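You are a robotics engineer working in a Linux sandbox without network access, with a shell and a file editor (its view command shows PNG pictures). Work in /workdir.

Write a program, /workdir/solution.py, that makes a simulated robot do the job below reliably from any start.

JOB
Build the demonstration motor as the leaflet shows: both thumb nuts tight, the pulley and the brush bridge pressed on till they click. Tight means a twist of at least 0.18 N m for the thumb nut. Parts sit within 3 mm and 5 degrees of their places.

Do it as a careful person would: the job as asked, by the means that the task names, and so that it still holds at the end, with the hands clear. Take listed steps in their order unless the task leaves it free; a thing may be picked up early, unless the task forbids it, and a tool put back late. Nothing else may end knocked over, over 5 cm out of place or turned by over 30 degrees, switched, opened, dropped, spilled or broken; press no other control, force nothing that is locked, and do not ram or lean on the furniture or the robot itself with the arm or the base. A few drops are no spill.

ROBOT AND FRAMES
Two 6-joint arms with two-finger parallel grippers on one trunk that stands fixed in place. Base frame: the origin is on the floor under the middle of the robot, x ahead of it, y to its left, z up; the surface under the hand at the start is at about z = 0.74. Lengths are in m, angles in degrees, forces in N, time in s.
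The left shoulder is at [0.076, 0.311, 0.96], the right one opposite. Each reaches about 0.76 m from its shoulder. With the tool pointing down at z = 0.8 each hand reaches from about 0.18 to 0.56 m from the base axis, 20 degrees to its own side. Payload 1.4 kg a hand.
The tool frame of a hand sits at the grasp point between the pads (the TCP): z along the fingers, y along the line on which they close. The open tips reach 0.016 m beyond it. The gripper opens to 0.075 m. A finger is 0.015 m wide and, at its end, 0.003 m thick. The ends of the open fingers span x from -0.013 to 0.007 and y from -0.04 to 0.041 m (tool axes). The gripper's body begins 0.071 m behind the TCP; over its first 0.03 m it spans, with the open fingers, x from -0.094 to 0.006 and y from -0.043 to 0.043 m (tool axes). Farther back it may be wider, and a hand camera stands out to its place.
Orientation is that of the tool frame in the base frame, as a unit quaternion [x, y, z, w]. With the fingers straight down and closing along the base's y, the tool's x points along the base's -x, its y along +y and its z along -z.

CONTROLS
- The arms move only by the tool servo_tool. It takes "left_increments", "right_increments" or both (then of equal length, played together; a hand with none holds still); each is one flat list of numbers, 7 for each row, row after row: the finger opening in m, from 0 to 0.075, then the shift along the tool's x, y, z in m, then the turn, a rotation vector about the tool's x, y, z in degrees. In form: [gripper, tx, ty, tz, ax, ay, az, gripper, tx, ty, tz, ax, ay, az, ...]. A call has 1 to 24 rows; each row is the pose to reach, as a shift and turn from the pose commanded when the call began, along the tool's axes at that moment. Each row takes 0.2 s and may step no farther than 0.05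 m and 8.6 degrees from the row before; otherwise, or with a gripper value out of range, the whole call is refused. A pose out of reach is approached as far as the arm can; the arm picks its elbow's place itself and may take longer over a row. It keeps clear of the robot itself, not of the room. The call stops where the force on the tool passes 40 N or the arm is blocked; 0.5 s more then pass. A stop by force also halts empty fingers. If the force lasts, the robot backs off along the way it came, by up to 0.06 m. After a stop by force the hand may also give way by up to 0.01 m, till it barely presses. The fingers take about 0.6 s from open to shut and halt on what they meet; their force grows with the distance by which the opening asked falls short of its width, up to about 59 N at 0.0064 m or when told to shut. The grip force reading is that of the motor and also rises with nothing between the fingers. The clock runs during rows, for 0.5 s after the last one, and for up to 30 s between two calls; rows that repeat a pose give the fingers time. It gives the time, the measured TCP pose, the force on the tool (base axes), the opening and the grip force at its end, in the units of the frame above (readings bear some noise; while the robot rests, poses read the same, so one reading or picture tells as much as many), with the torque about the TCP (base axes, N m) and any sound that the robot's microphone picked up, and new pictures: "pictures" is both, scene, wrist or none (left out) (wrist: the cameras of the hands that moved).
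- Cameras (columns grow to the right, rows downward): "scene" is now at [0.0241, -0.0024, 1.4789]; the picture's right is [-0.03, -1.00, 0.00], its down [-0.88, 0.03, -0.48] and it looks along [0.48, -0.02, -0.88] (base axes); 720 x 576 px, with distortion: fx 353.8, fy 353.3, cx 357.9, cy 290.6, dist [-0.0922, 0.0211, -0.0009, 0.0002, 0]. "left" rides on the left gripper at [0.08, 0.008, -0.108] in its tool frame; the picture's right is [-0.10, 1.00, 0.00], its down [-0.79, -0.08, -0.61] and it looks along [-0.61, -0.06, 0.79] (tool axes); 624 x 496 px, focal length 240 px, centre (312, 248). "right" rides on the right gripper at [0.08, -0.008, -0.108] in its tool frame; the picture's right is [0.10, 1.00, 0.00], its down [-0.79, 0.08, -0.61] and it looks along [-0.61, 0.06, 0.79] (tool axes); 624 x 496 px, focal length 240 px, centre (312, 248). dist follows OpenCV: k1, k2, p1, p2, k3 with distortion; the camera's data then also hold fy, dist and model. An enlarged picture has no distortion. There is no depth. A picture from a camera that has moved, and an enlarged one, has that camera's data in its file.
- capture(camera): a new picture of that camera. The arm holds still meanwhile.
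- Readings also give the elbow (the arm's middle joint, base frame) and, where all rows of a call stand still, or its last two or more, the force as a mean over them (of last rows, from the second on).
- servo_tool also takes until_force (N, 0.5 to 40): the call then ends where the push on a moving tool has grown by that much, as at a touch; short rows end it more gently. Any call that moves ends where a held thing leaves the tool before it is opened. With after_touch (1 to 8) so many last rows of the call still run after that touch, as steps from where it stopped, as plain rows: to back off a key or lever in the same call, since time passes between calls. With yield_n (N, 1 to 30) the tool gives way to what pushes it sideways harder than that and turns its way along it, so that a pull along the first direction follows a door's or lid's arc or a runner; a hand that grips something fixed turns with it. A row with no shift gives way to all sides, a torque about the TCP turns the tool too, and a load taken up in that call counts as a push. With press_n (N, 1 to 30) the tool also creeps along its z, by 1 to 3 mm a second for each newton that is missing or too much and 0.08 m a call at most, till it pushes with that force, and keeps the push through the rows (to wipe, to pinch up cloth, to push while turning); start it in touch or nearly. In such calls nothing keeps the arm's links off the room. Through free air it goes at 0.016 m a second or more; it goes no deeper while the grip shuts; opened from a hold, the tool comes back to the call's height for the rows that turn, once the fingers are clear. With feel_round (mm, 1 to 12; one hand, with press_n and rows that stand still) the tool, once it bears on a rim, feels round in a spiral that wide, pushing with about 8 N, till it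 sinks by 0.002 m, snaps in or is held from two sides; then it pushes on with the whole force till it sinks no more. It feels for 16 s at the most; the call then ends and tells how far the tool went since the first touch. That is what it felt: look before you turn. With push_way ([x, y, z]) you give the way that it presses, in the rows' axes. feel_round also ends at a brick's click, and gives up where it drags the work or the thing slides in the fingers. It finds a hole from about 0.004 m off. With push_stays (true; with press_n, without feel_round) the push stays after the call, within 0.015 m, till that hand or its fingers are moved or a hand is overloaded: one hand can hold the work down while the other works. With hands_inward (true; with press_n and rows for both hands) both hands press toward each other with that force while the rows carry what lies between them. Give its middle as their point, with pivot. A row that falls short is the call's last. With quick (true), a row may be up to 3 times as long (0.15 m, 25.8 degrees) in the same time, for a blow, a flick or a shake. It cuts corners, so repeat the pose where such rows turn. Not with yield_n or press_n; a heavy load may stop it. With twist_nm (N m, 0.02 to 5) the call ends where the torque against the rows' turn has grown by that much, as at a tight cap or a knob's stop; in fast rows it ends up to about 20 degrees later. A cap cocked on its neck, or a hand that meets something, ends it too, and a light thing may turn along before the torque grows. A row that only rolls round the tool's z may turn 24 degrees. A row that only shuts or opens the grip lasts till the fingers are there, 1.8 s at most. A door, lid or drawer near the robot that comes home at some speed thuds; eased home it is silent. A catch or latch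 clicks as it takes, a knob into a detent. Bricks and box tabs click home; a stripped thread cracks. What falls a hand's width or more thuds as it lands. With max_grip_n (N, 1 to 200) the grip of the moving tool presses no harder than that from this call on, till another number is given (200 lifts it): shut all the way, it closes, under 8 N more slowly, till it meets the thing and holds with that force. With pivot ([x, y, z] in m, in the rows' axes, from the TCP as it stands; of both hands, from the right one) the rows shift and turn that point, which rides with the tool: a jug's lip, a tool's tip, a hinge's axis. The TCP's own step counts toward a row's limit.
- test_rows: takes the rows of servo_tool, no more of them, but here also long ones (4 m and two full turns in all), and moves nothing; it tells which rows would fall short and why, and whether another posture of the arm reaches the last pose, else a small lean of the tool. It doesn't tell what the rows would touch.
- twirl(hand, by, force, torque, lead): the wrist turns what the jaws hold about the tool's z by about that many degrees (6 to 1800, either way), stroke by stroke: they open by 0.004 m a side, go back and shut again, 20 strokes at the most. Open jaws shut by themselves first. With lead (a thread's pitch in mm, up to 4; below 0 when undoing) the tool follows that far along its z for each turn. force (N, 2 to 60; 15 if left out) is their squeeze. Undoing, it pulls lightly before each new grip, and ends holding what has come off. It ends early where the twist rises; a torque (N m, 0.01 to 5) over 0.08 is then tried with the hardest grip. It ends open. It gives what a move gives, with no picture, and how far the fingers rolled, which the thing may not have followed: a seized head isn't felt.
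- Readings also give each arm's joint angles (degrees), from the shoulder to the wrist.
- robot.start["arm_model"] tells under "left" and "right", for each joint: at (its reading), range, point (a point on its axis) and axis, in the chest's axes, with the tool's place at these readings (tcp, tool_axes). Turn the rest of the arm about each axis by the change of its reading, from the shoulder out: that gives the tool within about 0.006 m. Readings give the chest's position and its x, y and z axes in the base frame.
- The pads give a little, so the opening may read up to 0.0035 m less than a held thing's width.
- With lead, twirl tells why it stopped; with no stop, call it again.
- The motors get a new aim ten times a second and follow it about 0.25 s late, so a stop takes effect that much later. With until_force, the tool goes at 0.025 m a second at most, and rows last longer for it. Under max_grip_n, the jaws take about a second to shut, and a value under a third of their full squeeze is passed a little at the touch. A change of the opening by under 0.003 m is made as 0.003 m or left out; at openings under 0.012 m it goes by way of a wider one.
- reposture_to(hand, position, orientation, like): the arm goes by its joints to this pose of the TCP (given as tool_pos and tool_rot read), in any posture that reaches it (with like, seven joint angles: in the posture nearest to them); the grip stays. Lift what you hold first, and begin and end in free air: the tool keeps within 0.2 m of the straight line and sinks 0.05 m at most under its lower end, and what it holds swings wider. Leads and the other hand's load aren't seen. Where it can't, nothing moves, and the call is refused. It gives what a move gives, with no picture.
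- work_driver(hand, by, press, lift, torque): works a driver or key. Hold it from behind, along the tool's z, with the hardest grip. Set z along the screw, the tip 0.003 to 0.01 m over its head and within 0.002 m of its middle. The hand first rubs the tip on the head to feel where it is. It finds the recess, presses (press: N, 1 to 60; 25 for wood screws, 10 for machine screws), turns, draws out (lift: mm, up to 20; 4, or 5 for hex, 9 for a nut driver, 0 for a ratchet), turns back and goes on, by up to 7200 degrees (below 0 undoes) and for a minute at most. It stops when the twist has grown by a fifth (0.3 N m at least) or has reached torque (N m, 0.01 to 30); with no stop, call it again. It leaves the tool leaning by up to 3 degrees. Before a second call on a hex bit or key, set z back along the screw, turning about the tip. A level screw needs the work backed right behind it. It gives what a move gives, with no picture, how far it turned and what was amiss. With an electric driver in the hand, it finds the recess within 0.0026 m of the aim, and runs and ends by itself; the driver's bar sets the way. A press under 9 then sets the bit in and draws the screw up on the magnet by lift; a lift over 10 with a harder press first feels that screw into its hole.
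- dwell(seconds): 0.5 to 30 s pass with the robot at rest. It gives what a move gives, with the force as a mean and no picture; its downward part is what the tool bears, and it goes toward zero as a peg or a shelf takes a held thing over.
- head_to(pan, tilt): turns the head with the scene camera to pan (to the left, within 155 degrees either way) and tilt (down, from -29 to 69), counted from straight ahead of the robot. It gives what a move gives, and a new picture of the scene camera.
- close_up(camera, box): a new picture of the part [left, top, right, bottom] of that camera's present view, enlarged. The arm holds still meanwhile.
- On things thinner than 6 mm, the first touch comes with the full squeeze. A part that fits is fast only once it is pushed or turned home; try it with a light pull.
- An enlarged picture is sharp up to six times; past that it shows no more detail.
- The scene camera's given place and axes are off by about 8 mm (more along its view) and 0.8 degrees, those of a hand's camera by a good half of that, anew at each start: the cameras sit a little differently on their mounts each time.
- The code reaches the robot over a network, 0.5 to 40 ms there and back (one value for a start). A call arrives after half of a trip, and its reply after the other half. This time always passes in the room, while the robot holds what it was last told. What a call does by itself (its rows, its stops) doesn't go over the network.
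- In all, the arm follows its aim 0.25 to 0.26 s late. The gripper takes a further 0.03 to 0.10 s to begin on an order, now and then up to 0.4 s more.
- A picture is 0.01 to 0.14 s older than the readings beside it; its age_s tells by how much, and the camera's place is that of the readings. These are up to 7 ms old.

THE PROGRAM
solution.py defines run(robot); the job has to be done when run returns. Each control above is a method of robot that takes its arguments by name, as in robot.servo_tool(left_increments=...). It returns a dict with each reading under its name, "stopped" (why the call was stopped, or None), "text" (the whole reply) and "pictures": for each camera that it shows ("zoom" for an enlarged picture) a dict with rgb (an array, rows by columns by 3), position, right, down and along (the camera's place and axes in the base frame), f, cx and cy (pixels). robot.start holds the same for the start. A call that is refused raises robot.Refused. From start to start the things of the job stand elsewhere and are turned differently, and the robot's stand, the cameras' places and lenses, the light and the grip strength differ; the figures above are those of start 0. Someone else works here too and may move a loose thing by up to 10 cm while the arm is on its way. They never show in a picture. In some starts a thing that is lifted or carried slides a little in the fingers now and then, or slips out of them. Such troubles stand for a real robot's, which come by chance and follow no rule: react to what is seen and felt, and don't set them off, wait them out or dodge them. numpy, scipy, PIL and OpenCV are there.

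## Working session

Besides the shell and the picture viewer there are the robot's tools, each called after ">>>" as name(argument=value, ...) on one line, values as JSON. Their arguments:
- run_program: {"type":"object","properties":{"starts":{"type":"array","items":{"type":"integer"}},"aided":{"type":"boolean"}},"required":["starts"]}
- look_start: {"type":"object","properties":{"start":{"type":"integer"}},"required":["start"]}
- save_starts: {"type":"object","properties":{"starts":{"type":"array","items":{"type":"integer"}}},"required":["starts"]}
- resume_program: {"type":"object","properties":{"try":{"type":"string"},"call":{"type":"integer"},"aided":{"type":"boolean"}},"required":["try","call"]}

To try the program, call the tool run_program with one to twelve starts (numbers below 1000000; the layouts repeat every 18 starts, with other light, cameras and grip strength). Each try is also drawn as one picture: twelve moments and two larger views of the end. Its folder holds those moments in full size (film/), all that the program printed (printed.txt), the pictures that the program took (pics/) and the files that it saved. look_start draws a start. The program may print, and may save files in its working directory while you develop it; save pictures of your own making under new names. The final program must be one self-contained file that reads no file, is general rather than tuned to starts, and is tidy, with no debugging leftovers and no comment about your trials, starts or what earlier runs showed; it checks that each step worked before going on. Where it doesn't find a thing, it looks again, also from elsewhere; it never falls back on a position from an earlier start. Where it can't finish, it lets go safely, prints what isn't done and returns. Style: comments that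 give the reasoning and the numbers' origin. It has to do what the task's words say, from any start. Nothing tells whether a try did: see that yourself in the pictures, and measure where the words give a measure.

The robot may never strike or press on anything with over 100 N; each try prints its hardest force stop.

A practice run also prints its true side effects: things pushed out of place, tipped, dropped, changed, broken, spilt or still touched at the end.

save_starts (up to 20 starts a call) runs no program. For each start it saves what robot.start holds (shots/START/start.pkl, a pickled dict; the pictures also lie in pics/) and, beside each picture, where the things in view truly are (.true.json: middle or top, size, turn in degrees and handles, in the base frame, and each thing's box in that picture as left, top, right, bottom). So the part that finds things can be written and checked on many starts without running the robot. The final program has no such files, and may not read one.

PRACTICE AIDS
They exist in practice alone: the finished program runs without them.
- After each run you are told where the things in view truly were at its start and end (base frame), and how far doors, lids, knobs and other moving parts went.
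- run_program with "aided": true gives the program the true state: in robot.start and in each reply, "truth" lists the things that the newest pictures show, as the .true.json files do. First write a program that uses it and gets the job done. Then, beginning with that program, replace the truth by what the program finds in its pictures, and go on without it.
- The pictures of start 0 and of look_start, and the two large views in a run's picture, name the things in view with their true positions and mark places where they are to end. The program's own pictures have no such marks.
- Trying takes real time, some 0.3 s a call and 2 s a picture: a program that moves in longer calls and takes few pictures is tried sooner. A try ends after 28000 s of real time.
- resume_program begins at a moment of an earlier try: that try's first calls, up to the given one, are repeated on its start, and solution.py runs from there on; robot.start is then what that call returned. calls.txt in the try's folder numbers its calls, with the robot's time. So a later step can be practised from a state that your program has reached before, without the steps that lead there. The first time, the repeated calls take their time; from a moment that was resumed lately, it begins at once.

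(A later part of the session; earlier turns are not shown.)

```bash
cd /workdir; cat src/a_kin.py src/f_arm.py
```

```text
import functools
import itertools
import math

import cv2
import numpy as np
from scipy.optimize import least_squares
from scipy.spatial import ConvexHull
from scipy.spatial.transform import Rotation

MM = 0.001
UP = np.array([0.0, 0.0, 1.0])


# ---------------------------------------------------------------- poses

def pose(p=(0, 0, 0), R=None):
    T = np.eye(4)
    T[:3, 3] = p
    if R is not None:
        T[:3, :3] = R
    return T


def rot(axis, deg):
    c, s = math.cos(math.radians(deg)), math.sin(math.radians(deg))
    i, j = {'x': (1, 2), 'y': (2, 0), 'z': (0, 1)}[axis]
    T = np.eye(4)
    T[i, i], T[i, j], T[j, i], T[j, j] = c, -s, s, c
    return T


def inv(T):
    return pose(-T[:3, :3].T @ T[:3, 3], T[:3, :3].T)


def apply(T, P):
    return np.asarray(P) @ T[:3, :3].T + T[:3, 3]


def rotvec(R):
    return Rotation.from_matrix(R[:3, :3]).as_rotvec()


def turn(v):
    return cv2.Rodrigues(np.asarray(v, float))[0]


def unit(v):
    return np.asarray(v, float) / np.linalg.norm(v)


def wrap(deg, period=360.0):
    return (deg + period / 2) % period - period / 2


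def gap(A, B):
    """Distance (m) and angle (degrees) between two poses."""
    c = (np.sum(A[:3, :3] * B[:3, :3]) - 1) / 2
    return float(np.linalg.norm(A[:3, 3] - B[:3, 3])), math.degrees(math.acos(min(1.0, max(-1.0, c))))


def blend(A, B, t):
    return pose(A[:3, 3] + t * (B[:3, 3] - A[:3, 3]), A[:3, :3] @ turn(t * rotvec(A[:3, :3].T @ B[:3, :3])))


def shifted(T, d):
    T = T.copy()
    T[..., :3, 3] += d
    return T


def level(v, to=UP):
    """The smallest rotation that turns the direction v up (or to another direction)."""
    axis = np.cross(v, to)
    angle = math.atan2(np.linalg.norm(axis), np.dot(v, to))
    if np.linalg.norm(axis) < 1e-9:
        axis = np.cross(v, (0.6, 0.8, 0.0))
    return turn(unit(axis) * angle)


def yaw_of(T):
    return math.degrees(math.atan2(T[1, 0], T[0, 0]))


DOWN = rot('y', 180)        # fingers straight down, closing along the base's y


# ---------------------------------------------------------------- kinematics
# Link lengths are those of robot.start["arm_model"] at a square posture. Joint angles are
# kept in the right arm's signs; the left arm reads joints 1, 5 and 6 the other way round.

SHOULDER_Z, SHOULDER_R, UPPER_ARM, WRIST = 0.96, 0.02, 0.264, 0.074
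FOREARM, FOREARM_BEND = math.hypot(0.245, 0.06), math.degrees(math.atan2(0.06, 0.245))
TCP_FROM_WRIST = np.array([0.044, 0.0, 0.1663])
Q_LOW = np.array([-148.0, -88, 2, -88, 2, -118])
Q_HIGH = np.array([148.0, 118, 175, 88, 178, 118])
SIDE = {'left': 1, 'right': -1}


def joints_read(hand, reading):
    q = np.delete(np.array(reading[hand + '_joint angles'], float), 2)
    return q if hand == 'right' else np.array([-q[0], q[1], q[2], q[3], 180 - q[4], -q[5]])


def links(hand, q):
    """Frames at the shoulder, the elbow, the wrist's pitch joint, its middle and the TCP."""
    shoulder = pose((0.06, 0.3 * SIDE[hand], SHOULDER_Z)) @ rot('z', q[0]) @ pose((SHOULDER_R, 0, 0)) @ rot('y', q[1])
    elbow = shoulder @ pose((0, 0, UPPER_ARM)) @ rot('y', q[2] - 90)
    pitch = elbow @ pose((0.245, 0, 0.06)) @ rot('y', q[3] - 90)
    wrist = pitch @ pose((0, 0, -WRIST)) @ rot('x', 90 - q[4])
    return shoulder, elbow, pitch, wrist, wrist @ rot('z', -q[5]) @ DOWN @ pose(TCP_FROM_WRIST)


def fk(hand, q):
    return links(hand, q)[-1]


def ik(hand, T):
    """Elbow-up joint angles for one TCP pose or many; not numbers where the arm is too short."""
    x, z = np.moveaxis(T[..., :3, 0], -1, 0), np.moveaxis(T[..., :3, 2], -1, 0)
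    w = np.moveaxis(T[..., :3, 3] - T[..., :3, :3] @ TCP_FROM_WRIST - (0.06, 0.3 * SIDE[hand], SHOULDER_Z), -1, 0)
    q1 = np.arctan2(w[1], w[0])
    c1, s1 = np.cos(q1), np.sin(q1)
    pitch = np.arctan2(-z[2], z[0] * c1 + z[1] * s1)
    r = np.hypot(w[0], w[1]) - SHOULDER_R - WRIST * np.cos(pitch)
    h = w[2] + WRIST * np.sin(pitch)
    c = (r * r + h * h - UPPER_ARM ** 2 - FOREARM ** 2) / (2 * UPPER_ARM * FOREARM)
    bend = np.arccos(np.where(np.abs(c) <= 1, c, np.nan))
    q2 = np.degrees(np.arctan2(r, h) - np.arctan2(FOREARM * np.sin(bend), UPPER_ARM + FOREARM * c))
    q3 = np.degrees(bend) + FOREARM_BEND
    q4 = wrap(np.degrees(pitch) + 90 - q2 - q3)
    q5 = np.degrees(np.arccos(np.clip(z[1] * c1 - z[0] * s1, -1, 1)))
    x0 = -np.array([np.sin(pitch) * c1, np.sin(pitch) * s1, np.cos(pitch)])     # the tool's x with no roll
    q6 = np.degrees(np.arctan2(-(x0 * np.moveaxis(T[..., :3, 1], -1, 0)).sum(0), (x0 * x).sum(0)))
    return np.stack([np.degrees(q1), q2, q3, q4, q5, q6], -1)


def slack(q):
    """Degrees left to the nearest joint limit; a nearly straight elbow counts as one."""
    return np.nan_to_num(np.minimum(np.minimum(q - Q_LOW, Q_HIGH - q).min(-1), q[..., 2] - FOREARM_BEND - 12), nan=-90.0)


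# ---------------------------------------------------------------- the arms
# The numbers below were measured by comparing the readings with what the hand cameras saw.

GIVE = np.array([0, 0.089, 0.056, 0.5, 0.55, 0])        # degrees that each joint bends per N m
BAND = np.array([0.2, 0.62, 0.35, 0.3, 0.33, 0.27])     # degrees by which friction holds it back
BIAS = np.array([0, 0.05, -0.35, 0.05, 0, 0])           # degrees by which its aim must lead in any case
STIFF = np.array([80, 80, 80, 10, 10, 10])              # N m that each motor pulls per radian off its aim
# What differs from start to start: six joint offsets (degrees), the shift of the scene camera's
# frame against the arm's (mm), and the hand camera's shift (mm) and turn (degrees) on its mount.
ERRORS = np.r_[0.5, -0.9, 0, 0, 0, 0, [0] * 9]
ERROR_SPREAD = np.r_[1.3, 0.7, 0.9, 3, 2.5, 3, 10, 10, 4, [3.5] * 3, [0.5] * 3]
MOUNT = {hand: pose((0.0797, 0.0078 * k, -0.1086)) @ rot('z', 90 + 5.6 * k) @ rot('x', -37.75) for hand, k in SIDE.items()}
OPEN = 0.075
PADS = np.array([0, 0, 0.008])                          # the middle of the fingertips' pads


class Trouble(Exception):
    """A step didn't go as planned."""


def joint_axes(frames):
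    """A point on each joint's axis, and its direction."""
    shoulder, elbow, pitch, wrist, _ = frames
    return (np.array([apply(shoulder, (-SHOULDER_R, 0, 0))] + [T[:3, 3] for T in (shoulder, elbow, pitch, wrist, wrist)]),
            np.array([UP, shoulder[:3, 1], elbow[:3, 1], pitch[:3, 1], -wrist[:3, 0], -wrist[:3, 2]]))


def jacobian(hand, q, point=(0, 0, 0)):
    """How a point of the tool shifts (m) and turns (radians) for a radian of each joint."""
    frames = links(hand, q)
    places, axes = joint_axes(frames)
    return np.vstack([np.cross(axes, apply(frames[-1], point) - places).T, axes.T])


def sag(hand, q):
    """How far the joints bend under the arm's own weight, taken as five point masses (kg)."""
    shoulder, elbow, pitch, wrist, tcp = frames = links(hand, q)
    masses = np.array([apply(shoulder, (0, 0, 0.13)), apply(elbow, (0.13, 0, 0.05)), apply(pitch, (0, 0, -0.05)),
                       wrist[:3, 3], apply(tcp, (-0.03, 0, -0.1))])
    places, axes = joint_axes(frames)
    borne = 9.81 * np.triu(np.tile([1.2, 1.0, 0.4, 0.3, 0.8], (6, 1)), -1)
    lever = borne @ masses - borne.sum(1, keepdims=True) * places
    return GIVE * (lever[:, 0] * axes[:, 1] - lever[:, 1] * axes[:, 0])


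def small_pose(x):
    return pose(x[:3] * MM, turn(np.radians(x[3:])))


def eased(n):
    t = np.arange(1, n + 1) / n
    return 0.3 * t + 0.7 * t * t * (3 - 2 * t)


class Arm:
    """One arm. Its poses are true ones, in the frame of the scene camera; its joint angles are
    those that the motors read."""

    def __init__(self, robot, hand):
        self.robot, self.hand, self.errors = robot, hand, ERRORS.copy()
        self.opening, self.load, self.grasp = OPEN, None, None      # grasp: the load's pose in the tool
        self.hold, self.white = None, None
        self.bias, self.clicked = BIAS, False
        self.take(robot.start)
        self.command, self.strained = self.q.copy(), np.zeros(6)

    def take(self, reply):
        self.reply = reply
        read = pose(reply[self.hand + '_tool_pos'], Rotation.from_quat(reply[self.hand + '_tool_rot']).as_matrix())
        q, finer = joints_read(self.hand, reply), ik(self.hand, read)
        self.q = finer if np.abs(finer - q).max() < 0.5 else q
        self.width = reply[self.hand + '_grip_width']
        self.force = np.array(reply.get(self.hand + '_mean force', reply[self.hand + '_ft_force']))
        self.clicked |= 'click' in reply.get('text', '').lower()

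    # ---- where the hand truly is

    def pose_at(self, q, errors=None, bent=None):
        errors = self.errors if errors is None else errors
        T = fk(self.hand, q + errors[:6] + (sag(self.hand, q) if bent is None else bent))
        return shifted(T, self.offset(errors))

    def offset(self, errors):
        """The joint offsets move the TCP least near this working posture."""
        key = errors[:9].tobytes()
        if getattr(self, 'offset_of', None) != key:
            q = ik(self.hand, pose((0.38, 0.3 * SIDE[self.hand], 0.8)) @ DOWN)
            self.offset_of = key
            self.shift = (fk(self.hand, q) - fk(self.hand, q + errors[:6] + sag(self.hand, q)))[:3, 3] + errors[6:9] * MM
        return self.shift

    def joints_for(self, T):
        q = ik(self.hand, shifted(T, -self.offset(self.errors))) - self.errors[:6]
        return q - sag(self.hand, q)

    def spare(self, T):
        """About how many degrees the joints have left at this pose, or at each of many."""
        return slack(ik(self.hand, shifted(T, -self.offset(self.errors))) - self.errors[:6])

    def reaches(self, T, spare=2.0):
        return self.spare(T) > spare

    @property
    def T(self):
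        return self.pose_at(self.q)

    @property
    def mount(self):
        return MOUNT[self.hand] @ small_pose(self.errors[9:])

    def shape(self, opening=None, camera=True):
        return make_hand(round((self.width if opening is None else opening) / MM) / 2, camera)

    def calibrate(self, sightings, fingers):
        """Fits the errors to sightings, each (joints, a thing's pose in the camera's frame, its
        pose on the table), and to the fit of the fingers in the camera's frame."""
        bends = [sag(self.hand, q) for q, _, _ in sightings]

        def misses(x):
            mount, out = MOUNT[self.hand] @ small_pose(x[9:]), [(x - ERRORS) / ERROR_SPREAD]
            for (q, seen, true), bent in zip(sightings, bends):
                T = self.pose_at(q, x, bent) @ mount @ seen
                out += [(T[:3, 3] - true[:3, 3]) / 0.0008, np.degrees(rotvec(T @ inv(true))) / 0.3]
            if fingers is not None:
                T = mount @ fingers
                out += [T[:3, 3] / 0.0003, np.degrees(rotvec(T)) / 0.5]
            return np.concatenate(out)
        self.errors = least_squares(misses, self.errors, loss='soft_l1', f_scale=2, x_scale=ERROR_SPREAD).x
        return misses(self.errors)[len(ERRORS):]

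    # ---- pictures

    def look(self, P=None, half=0.05, white=None):
        """A picture of the hand's camera: all of it, or enlarged to half (m) round a point."""
        camera = self.T @ self.mount
        if P is not None:
            X = apply(inv(camera), P)
            u, w = (312, 248) + 240 * X[:2] / max(X[2], 0.03), max(42, 240 * half / max(X[2], 0.03))
            if w < 220:
                u = np.clip(u, (1.26 * w, w), (624 - 1.26 * w, 496 - w))
                box = [int(v) for v in (u[0] - 1.26 * w, u[1] - w, u[0] + 1.26 * w, u[1] + w)]
                return View(self.robot.close_up(camera=self.hand, box=box)['pictures']['zoom'], camera, white)
        return View(self.robot.capture(camera=self.hand)['pictures'][self.hand], camera, white)

    # ---- moving

    def strain(self, q, push=(0, 0, 0), bear=1.0):
        """How far the command must lead for the hand to bear that share of its load's weight and
        to push with a force (N) and perhaps a torque (N m) at the pads, in the base's axes."""
        torques = np.r_[push, 0, 0, 0][:6] @ jacobian(self.hand, q, PADS)
        if self.load:
            torques += 9.81 * self.load.kind.mass * bear * jacobian(self.hand, q, apply(self.grasp, self.load.kind.middle))[2]
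        return np.degrees(torques / STIFF)

    def commands(self, path, push, bear):
        """The command for each joint vector of a path: it leads by what friction takes away."""
        at, way, out = self.q, np.zeros(6), []
        aim = np.clip(self.command - self.strained, at + self.bias - BAND, at + self.bias + BAND)
        fading = self.strained - self.strain(at, push, bear)
        for i, q in enumerate(path):
            moves = np.abs(q - at) > 0.06
            way = np.where(moves, np.sign(q - at), way)
            aim, at = np.where(moves, q + self.bias + way * BAND, aim), np.where(moves, q, at)
            self.strained = self.strain(q, push, bear) + fading * max(0.0, 1 - (i + 1) / min(3, len(path)))
            out.append(aim + self.strained)
        return out, way

    def send(self, commands, **how):
        """Plays joint commands as rows, split where a step would be longer than a row may be.
        Returns why the arm was stopped, if it was."""
        steps, last = [], self.command
        for q in np.clip(commands, Q_LOW + (0, 0, FOREARM_BEND + 2, 0, 0, 0), Q_HIGH):
            d, a = gap(fk(self.hand, last), fk(self.hand, q))
            n = 1 + int(max(d / 0.044, a / 7.6))
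            steps += [last + (q - last) * (i + 1) / n for i in range(n)]
            last = q
        for i in range(0, len(steps), 24):
            back, rows = inv(fk(self.hand, self.command)), []
            for q in steps[i:i + 24]:
                D = back @ fk(self.hand, q)
                rows += [self.opening, *D[:3, 3], *np.degrees(rotvec(D))]
            self.take(self.robot.servo_tool(**{self.hand + '_increments': [float(v) for v in rows]}, **how))
            self.command = steps[i:i + 24][-1]
            if self.reply['stopped']:
                log('STOPPED', self.hand, self.reply['stopped'])
                self.command, self.strained = self.q.copy(), np.zeros(6)
                return self.reply['stopped']

    def follow(self, path, learn=False, push=(0, 0, 0), bear=1.0):
        """Runs along joint vectors. learn: the way ends in free air, so what it falls short by
        tells how far the commands must lead on a way that goes on like it."""
        if np.min(slack(np.array(path))) < min(-4, slack(self.q) - 2):
            raise Trouble('the way leaves the %s arm\'s reach' % self.hand)
        commands, way = self.commands(path, push, bear)
        stopped = self.send(commands + commands[-1:])
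        if stopped:
            raise Trouble('the %s arm was stopped: %s' % (self.hand, stopped))
        if learn:
            self.bias = np.clip(self.bias + 0.5 * np.abs(way) * np.clip(path[-1] - self.q, -0.5, 0.5), BIAS - 0.8, BIAS + 0.8)

    def swing(self, q0, q1):
        A, B = fk(self.hand, q0), fk(self.hand, q1)
        n = 1 + int(max(gap(A, B)[0] / 0.028, np.abs(q1 - q0).max() / 5))
        return [q0 + (q1 - q0) * t for t in eased(n)]

    def move(self, T, speed=0.06, **how):
        """Goes straight to a pose, at about this speed (m/s)."""
        start = self.T
        d, a = gap(start, T)
        self.follow([self.joints_for(blend(start, T, t)) for t in eased(max(2, 1 + int(max(d, a * 0.003) / (0.2 * speed))))], **how)

    def approach(self, T, out, *distances):
        """Comes toward a pose against the direction out, by steps. Each joint then keeps its way
        and its friction, so that the last step lands within about half a millimetre."""
        for d in distances:
            self.move(shifted(T, d * out), learn=True)

    def steer(self, T, point, out, least=0.0):
        """How far (m) a point of the tool lies beside its line through T along out, and the change
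        of the joints that brings it there, by at least so much, and turns the tool right about that
        line. It falls mostly to the wrist, whose friction is the smallest."""
        u, v, _ = level(out)
        S, now = np.array([np.r_[u, 0, 0, 0], np.r_[v, 0, 0, 0], np.r_[0, 0, 0, out]]), self.T
        J = S @ jacobian(self.hand, self.q, point)
        miss = S @ np.r_[apply(T, point) - apply(now, point), rotvec(T @ inv(now))]
        beside = math.hypot(*miss[:2])
        miss[:2] *= max(1.0, least / (beside + 1e-6))
        return beside, np.degrees((J / STIFF).T @ np.linalg.solve(J / STIFF @ J.T, miss))

    def wiggle(self, change, point, out, force, torque):
        """Keeps its push, changes its command, and meanwhile lets a sideways force (N) circle once
        at a point of the tool and a torque (N m) swing about the direction out."""
        J, centre = jacobian(self.hand, self.q, point), self.command + change
        u, v, _ = level(out)
        wrenches = [np.r_[force * (math.cos(a) * u + math.sin(a) * v), torque * math.sin(1.5 * a) * out] for a in np.arange(8) * np.pi / 3]
        if self.send([centre + np.degrees(w @ J / STIFF) for w in wrenches] + [centre]):
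            raise Trouble('the %s arm was stopped' % self.hand)

    def grip(self, opening):
        self.opening = opening
        self.send([self.command], max_grip_n=200)
        return self.width
```

```bash
cd /workdir; cat src/g_cell.py src/h_grasp.py
```

```text
# ---------------------------------------------------------------- looking and getting about

class Cell:
    """The robot at its table: what it knows of the things there, and how its arms get round them."""

    def __init__(self, robot):
        self.robot, self.world = robot, World()
        self.arms = [Arm(robot, hand) for hand in SIDE]
        self.scene, self.levelled, self.white = None, np.eye(4), None

    # ---- free space

    def room(self, arm, T, opening=None, but=(), load=True, far=0.03):
        """The least gap (m) that the hand and its load would keep at this pose."""
        mine = [(arm.shape(opening), T)] + ([(arm.load.kind.shape, T @ arm.grasp)] if arm.load and load else [])
        return min(self.world.room(body, but, far) for body in mine)

    def route(self, arm, goal):
        """A way by the joints that keeps 15 mm off everything, or as much as its ends do."""
        def room(q):
            return self.room(arm, arm.pose_at(q), far=0.016)
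        ends = [(arm.pose_at(q), min(0.015, room(q) - 0.001)) for q in (arm.q, goal)]

        def clear(q):
            T = arm.pose_at(q)
            return slack(q) > min(0, slack(arm.q), slack(goal)) - 0.1 and room(q) >= min(0.015, *(r + 0.1 * gap(T, E)[0] for E, r in ends))
        rng, up = np.random.default_rng(0), np.array([0, -1, 0, 0.6, 0, 0])
        routes = [[]] + [[arm.q + a * up, goal + b * up] for a, b in ((0, 8), (8, 0), (8, 8), (16, 16), (28, 28))]
        routes += [[q + rng.uniform(0, 30) * up + rng.normal(0, 10, 6) for q in (arm.q, goal)] for _ in range(40)]
        for via in routes:
            stops = [arm.q, *np.clip(np.reshape(via, (-1, 6)), Q_LOW + 1, Q_HIGH - 1), goal]
            path = [q for a, b in zip(stops, stops[1:]) for q in arm.swing(a, b)]
            if all(clear(q) and clear((p + q) / 2) for p, q in zip([arm.q] + path, path)):
                return path
        raise Trouble('no free way for the %s arm' % arm.hand)

    def travel(self, arm, goal):
        """Goes to a pose or to joint angles, round whatever is in the way."""
        q = arm.joints_for(goal) if goal.ndim == 2 else goal
        if slack(q) < -3:
            raise Trouble('out of the %s arm\'s reach' % arm.hand)
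        if np.abs(q - arm.q).max() > 1.5:
            arm.bias = BIAS
            arm.follow(self.route(arm, q))
            if np.abs(q - arm.q).max() > 1.5 and np.linalg.norm(arm.force) < 10:
                # Nothing holds the hand back, so the robot's own aim isn't what it was taken for.
                log('RESYNC', arm.hand, (arm.q - q).round(1), arm.force)
                arm.command = arm.command + arm.q - q
                arm.follow(arm.swing(arm.q, q))

    def park(self, *arms):
        """Draws the arms up and a little outward, where they hide nothing from the scene camera."""
        for arm in arms or self.arms:
            self.travel(arm, np.array([30.0 * SIDE[arm.hand], -15, 95, 82, 90, 0]))

    # ---- the scene camera

    def zoom(self, P, half):
        """The scene camera's picture, enlarged to half (m) round a point."""
        X = apply(inv(self.levelled @ camera_of(self.scene)), P)
        x, f = X[:2] / X[2], self.scene['f']
        u, w = (self.scene['cx'], self.scene['cy']) + f * x * (1 + self.scene['dist'][0] * x @ x), f * half / X[2]
        box = np.clip([*(u - w), *(u + w)], 0, self.scene['rgb'].shape[1::-1] * 2).astype(int).tolist()
        picture = self.robot.close_up(camera='scene', box=box)['pictures']['zoom']
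        return View(picture, self.levelled @ camera_of(picture), self.white)

    def overview(self):
        return top_view([self.zoom((0.41, y, PLATE), 0.33) for y in (0.22, -0.3)])

    def first_look(self):
        """Finds the base and levels the scene camera by it, then finds all that stays in place."""
        world = self.world
        self.park()
        self.scene = self.robot.head_to(pan=0, tilt=60)['pictures']['scene']
        top = self.overview()
        top.white = self.white = rough_white(top)
        world.find_table(top)
        world.find_leaflet(top)
        found = world.find(world.base, top)
        if found.support < 0.45:
            raise Trouble('the base is not to be seen')
        view = self.zoom(found.T[:3, 3], 0.15)
        T = fit(BASE.shape, found.T, [view], reach=0.008).T
        self.levelled, self.white = levelling(T, view.eye) @ self.levelled, plate_white(view, T)
        world.base.T = levelling(T, view.eye) @ T
        top = self.overview()
        world.find_table(top)
        world.find_leaflet(top)
        world.find_boards(top)
        for part in world.parts:
            self.spot(part, top)

    def spot(self, part, top):
        """Searches the top view for a part, and fits it in an enlarged picture."""
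        world, part.T = self.world, None
        found = world.find(part, top)
        if found.T is not None:
            middle = apply(found.T, part.kind.middle)
            view = self.zoom(middle, 0.11)
            found = world.refine(part, found.T, view)
            if found.support < 0.87 or not lies_flat(part.kind, found.T):
                found = max(found, world.near(part, view, middle, 0.012), key=lambda f: f.support)
            if found.support > FAIR_FIT:
                world.put(part, found.T)
        return found.support

    def locate_base(self, top=None):
        """Fits the base afresh in the scene camera's picture, and searches for it if it has gone."""
        world, found = self.world, Fit(None)
        for wide in (False, True):
            if wide:
                mounted = [p for p in world.parts if p.seat]
                for part in mounted:
                    part.T = None
                before, world.base.T = world.base.T, None
                guess = world.find(world.base, top or self.overview()).T
                world.move_base(before if guess is None else guess)
            view = self.zoom(world.base.T[:3, 3], 0.17)
            for reach in (0.005, 0.015):
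                T = world.base.T
                found = max(found, fit(BASE.shape, T, [view], world.bodies([world.base]), reach, (T, (0.02, 0.02, 0.0005, 0.2, 0.2, 10))),
                            key=lambda f: f.support)
            log('base', '%.2f' % found.support, six(inv(world.base.T) @ found.T))
            if found.support > 0.7 or wide and found.support > 0.5:
                return world.move_base(found.T)
        raise Trouble('the base is not to be seen')

    def look_again(self):
        """Checks that the base and the loose parts are where they were, and searches for the rest."""
        world = self.world
        self.park()
        top = self.overview()
        self.locate_base(top)
        loose = [part for part in world.parts if not part.seat and not part.held]
        for part in loose:
            if part.T is not None:
                found = world.refine(part, part.T, top)
                if found.support < 0.55 or apart(part.kind, found.T, part.T) > 0.005:
                    log('gone', part.kind.name, '%.2f' % found.support)
                    part.T = None
        for part in loose:
            if part.T is None:
                log('spot', part.kind.name, '%.2f' % self.spot(part, top))

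    # ---- the hand cameras

    def viewpoint(self, arm, P, distance, yaw, tilt, roll=0.0):
        """The tool pose from which the hand's camera sees a point a little above its fingers."""
        T = rot('z', yaw) @ DOWN @ rot('y', tilt) @ rot('x', roll)
        camera = T @ arm.mount
        return shifted(T, P - distance * unit(camera[:3, 2] - 0.33 * camera[:3, 1]) - camera[:3, 3])

    def calibrate(self, arm, count=5):
        """Looks at the base from several postures, as unlike as may be, to learn the arm's errors."""
        base, rng = self.world.base.T, np.random.default_rng(0)
        postures = []
        for _ in range(600):
            T = self.viewpoint(arm, base[:3, 3], rng.uniform(0.22, 0.3), -SIDE[arm.hand] * 35 + rng.uniform(-130, 130),
                               rng.uniform(-30, 40), rng.uniform(-30, 30))
            if arm.reaches(T, 6) and len(postures) < 50 and self.room(arm, T, far=0.05) > 0.045:
                postures.append(arm.joints_for(T))
        chosen = [min(postures, key=lambda q: abs(q[4] - 90) + abs(q[5]))]
        while len(chosen) < count:
            chosen.append(max(postures, key=lambda q: min(np.linalg.norm((q - c) * (1, 1, 1, 1, 1.5, 0.6)) for c in chosen)))
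        sightings, finger_views, fingers = [], [], None
        for q in chosen[:1] + sorted(chosen[1:], key=lambda q: q[5]):
            self.travel(arm, q)
            view = arm.look(base[:3, 3], 0.15)
            others = self.world.bodies([self.world.base]) + [(arm.shape(camera=False), arm.T)]
            best = Fit(None)
            # The wrist may be off by 6 degrees either way, so the fit starts from a ring of guesses.
            for a in np.vstack([(0, 0), circle(3.3, 6), circle(6.5, 12)]):
                guess = view.T @ small_pose(np.r_[0, 0, 0, a, 0]) @ inv(view.T) @ base
                best = max(best, fit(BASE.shape, guess, [view], others, 0.012), key=lambda f: f.support)
                if best.support > GOOD_FIT:
                    break
            if best.support > 0.7:
                sightings.append((arm.q, inv(view.T) @ best.T, base))
                arm.white = plate_white(view, best.T)
            if len(finger_views) < 3:
                finger_views.append(arm.look(apply(arm.T, (0, 0, -0.005)), 0.05))
                views = [View(v.picture, np.eye(4)) for v in finger_views]
                fingers = fit(arm.shape(camera=False), inv(MOUNT[arm.hand]), views, reach=0.008,
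                              prior=(inv(MOUNT[arm.hand]), (0.004, 0.004, 0.004, 0.6, 0.6, 0.6)))
            miss = arm.calibrate(sightings, fingers.T)
            log('cal', arm.hand, q.round(), '%.2f %.2f' % (best.support, fingers.support), arm.errors.round(1), np.abs(miss).max().round(1))
        if len(sightings) < 3:
            raise Trouble('the %s hand\'s camera doesn\'t find the base' % arm.hand)

    def sweep(self, part):
        """Looks for a part that the scene camera doesn't show with the hand cameras, from beyond."""
        world = self.world
        for arm in self.arms if part.kind in (POST, BAR, NUT) else self.arms[::-1]:
            self.park(*(other for other in self.arms if other is not arm))
            for x, y in ((0.48, 0.3), (0.48, 0.05), (0.3, 0.05), (0.3, 0.3), (0.4, 0.45), (0.6, 0.25), (0.6, 0.05)):
                P = np.array([x, y * SIDE[arm.hand], TABLE])
                poses = [self.viewpoint(arm, P, 0.27, yaw, tilt) for tilt in (15, 0, -15, -30) for yaw in range(-120, 121, 30)]
                poses = [T for T in poses if arm.reaches(T, 5) and self.room(arm, T) > 0.025]
                if poses:
                    self.travel(arm, max(poses, key=lambda T: -(T @ arm.mount)[2, 2]))
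                    view, world.extra = arm.look(P, 0.19, arm.white), [(arm.shape(camera=False), arm.T)]
                    found, world.extra = world.find(part, view), []
                    note('sweep', view, [(part.kind.shape, found.T)], part.kind.name, '%.2f' % found.support)
                    if found.support > 0.68:
                        return world.put(part, found.T)
        raise Trouble('the %s is nowhere to be seen' % part.kind.name)


# ---------------------------------------------------------------- choosing grips

class Hold:
    """A way to grip a part: the tool's pose in the part's frame, the width between the pads, and
    a cost for how insecure it is."""

    def __init__(self, G, width, cost, lean):
        self.G, self.width, self.cost, self.lean = G, width, cost, lean


def make_holds(*faces):
    """faces: (closing axis, width, heights of the pads' middle, cost), in mm. The fingers come from
    every side in steps of 15 degrees, and may stop a little short to keep their tips off the table."""
    return [Hold(pose((0, 0, z * MM)) @ rot('z', 90 * (axis == 'x')) @ DOWN @ rot('y', lean) @ pose(-PADS - (0, 0, short * MM)),
                 width * MM, cost + 0.02 * short ** 2, lean)
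            for axis, width, heights, cost in faces for z in heights for lean in range(-165, 181, 15) for short in (0, 2, 4, 6)]


MAGNET_HOLDS = make_holds(('x', 50, (52, 35), 0), ('y', 20, (52, 35), 0))
HOLDS = {POST: make_holds(('y', 52, (38, 27), 0), ('x', 18, (38, 27), 0.2)),
         BAR: make_holds(('y', 52, (8,), 0.2), ('x', 18, (8,), 0)),
         NUT: make_holds(('y', 25.6, (11,), 0)),
         PULLEY: make_holds(('y', 34, (7.5,), 0)),
         ARMATURE: make_holds(('y', 44.4, (12,), 0)),
         RED: MAGNET_HOLDS, BLUE: MAGNET_HOLDS,
         BRIDGE: make_holds(('y', 52, (72, 62), 0), ('y', 52, (40,), 0.2), ('x', 16, (73,), 0.5))}


def turns(kind):
    """The turns after which a part does its job as before. A magnet keeps its letter up."""
    flips = twins(kind)[::2] if kind in (BAR, PULLEY) else [np.eye(4)]
    return np.array([F @ rot('z', a) for F in flips for a in range(0, 360, 15 if kind.round else 180)])


def aligned(kind, T, like):
    """Of the poses that look like T, the nearest to another."""
    T = min((T @ S for S in twins(kind)), key=lambda S: gap(S, like)[1] if not kind.round else -S[:3, 2] @ like[:3, 2])
    return pose(T[:3, 3], level(like[:3, 2], T[:3, 2]) @ like[:3, :3]) if kind.round else T


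def squared(kind, T):
    """A round part's pose, turned about its axis till its y is level."""
    across = np.cross(UP, T[:3, 2])
    if not kind.round or np.linalg.norm(across) < 0.05:
        return T
    return pose(T[:3, 3], np.array([np.cross(unit(across), T[:3, 2]), unit(across), T[:3, 2]]).T)


def way_out(G):
    """Upward, as nearly as the open fingers can leave a thing."""
    return unit(UP - G[2, 1] * G[:3, 1])


class Grip:
    """A hold at a place: the tool's pose there, how wide the fingers may open, and a cost."""

    def __init__(self, hold, T, opening, cost):
        self.hold, self.T, self.opening, self.cost = hold, T, opening, cost


class Site:
    """Tells at what cost an arm can take or let go of a part at one pose, for each of its holds.
    The cost grows as the hand leans (by the weight upright), as its joints near their limits and
    as it comes close to other things. way: the shift that it must be able to make with the part."""

    def __init__(self, cell, arm, part, T, way=0.05 * UP, upright=1.5, holds=None):
        self.cell, self.arm, self.part, self.T, self.way = cell, arm, part, squared(part.kind, T), way
        self.holds = holds or HOLDS[part.kind]
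        P = self.poses = (self.T @ turns(part.kind))[None] @ np.array([hold.G for hold in self.holds])[:, None]
        ground = cell.world.ground(apply(self.T, [part.kind.middle]), plate=False)[0]
        floor = min(ground, apply(self.T, part.kind.shape.corners)[:, 2].min()) + 0.0012
        fine = (P[..., 2, 2] < -0.25) & (np.abs(P[..., 2, 1]) < 0.75)
        fine[fine] = (P[fine][:, 2, :3] @ make_hand(15).corners.T).min(1) + P[fine][:, 2, 3] > floor
        P, self.bounds = P[fine], np.full(fine.shape, np.inf)
        spare = np.minimum(arm.spare(P), arm.spare(shifted(P, way)))
        cost = (1 - np.minimum(spare, 20) / 20) ** 2 * 2 + upright * (1 + P[:, 2, 2] + 2 * P[:, 2, 1] ** 2)
        self.bounds[fine] = np.where(spare > 3, cost, np.inf)
        self.costs, self.grips = self.bounds.min(1), {}         # as if nothing were in the way, till checked

    def grip(self, h):
        """The best grip with hold number h, or None."""
        if h not in self.grips:
            best = None
            for i in np.argsort(self.bounds[h]):
                if self.bounds[h, i] < (best.cost - 0.05 if best else np.inf):
                    found = self.rate(self.holds[h], self.poses[h, i], self.bounds[h, i])
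                    best = found if found and (best is None or found.cost < best.cost) else best
            self.grips[h], self.costs[h] = best, best.cost if best else np.inf
        return self.grips[h]

    def rate(self, hold, G, cost=0.0):
        best = None
        for play in (0.016, 0.008):
            opening = min(OPEN, hold.width + play)
            hand = self.arm.shape(opening)
            room = clearance((hand, G), (self.part.kind.shape, self.T), 0.004) + 0.005
            for shift in [out * way_out(G) for out in (0, 0.015, 0.03, 0.05)] + [self.way]:
                if room > 0.002:
                    room = min(room, self.cell.world.room((hand, shifted(G, shift)), [self.part], 0.008, 0.007))
            rated = cost + 3 * (1 - min(room, 0.008) / 0.008) ** 2 + 40 * (0.016 - play)
            if room > 0.002 and (best is None or rated < best.cost):
                best = Grip(hold, G, opening, rated)
            if room >= 0.007 or room < -0.003:
                break
        return best


def cheapest_chain(sites, ends, limit):
    """The cheapest chain of moves for a part from the first pose to one that may be the last.
    sites[a][i] is arm a's Site at pose i, and ends[i] the cost of ending there. A move costs 1
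    and its two grips. Grips are checked against the surroundings only once a chain counts on them.
    Returns the cost and the moves, each (site, grip, site, grip), or None beyond the limit."""
    insecure = np.array([hold.cost for hold in sites[0][0].holds], np.float32)
    costs = np.array([[site.costs for site in row] for row in sites], np.float32)
    moves = np.stack([(costs + costs[:, i:i + 1] + insecure).min(2) for i in range(len(ends))], 1) + 1
    for _ in range(1500):
        step, ahead = moves.min(0) + np.diag(np.full(len(ends), np.inf)), [np.array(ends, float)]
        for _ in range(4):
            ahead.append(np.minimum(ahead[0], (step + ahead[-1]).min(1)))
        total = ahead.pop()[0]
        if total >= limit:
            return None
        chain, i, checked = [], 0, True
        while not chain or ahead and (step[i] + ahead[-1]).min() < ends[i]:
            j = (step[i] + ahead.pop()).argmin()
            a = moves[:, i, j].argmin()
            h = (costs[a, i] + costs[a, j] + insecure).argmin()
            for k in (i, j):
                if h not in sites[a][k].grips or costs[a, k, h] != np.float32(sites[a][k].costs[h]):
                    sites[a][k].grip(h)
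                    checked &= sites[a][k].costs[h] < costs[a, k, h] + 0.15
                    costs[a, k, h] = sites[a][k].costs[h]
                    moves[a, k] = moves[a, :, k] = (costs[a] + costs[a, k] + insecure).min(1) + 1
            chain.append((sites[a][i], sites[a][i].grips[h], sites[a][j], sites[a][j].grips[h]))
            i = j
            if not checked:
                break
        if checked:
            return total, chain
```

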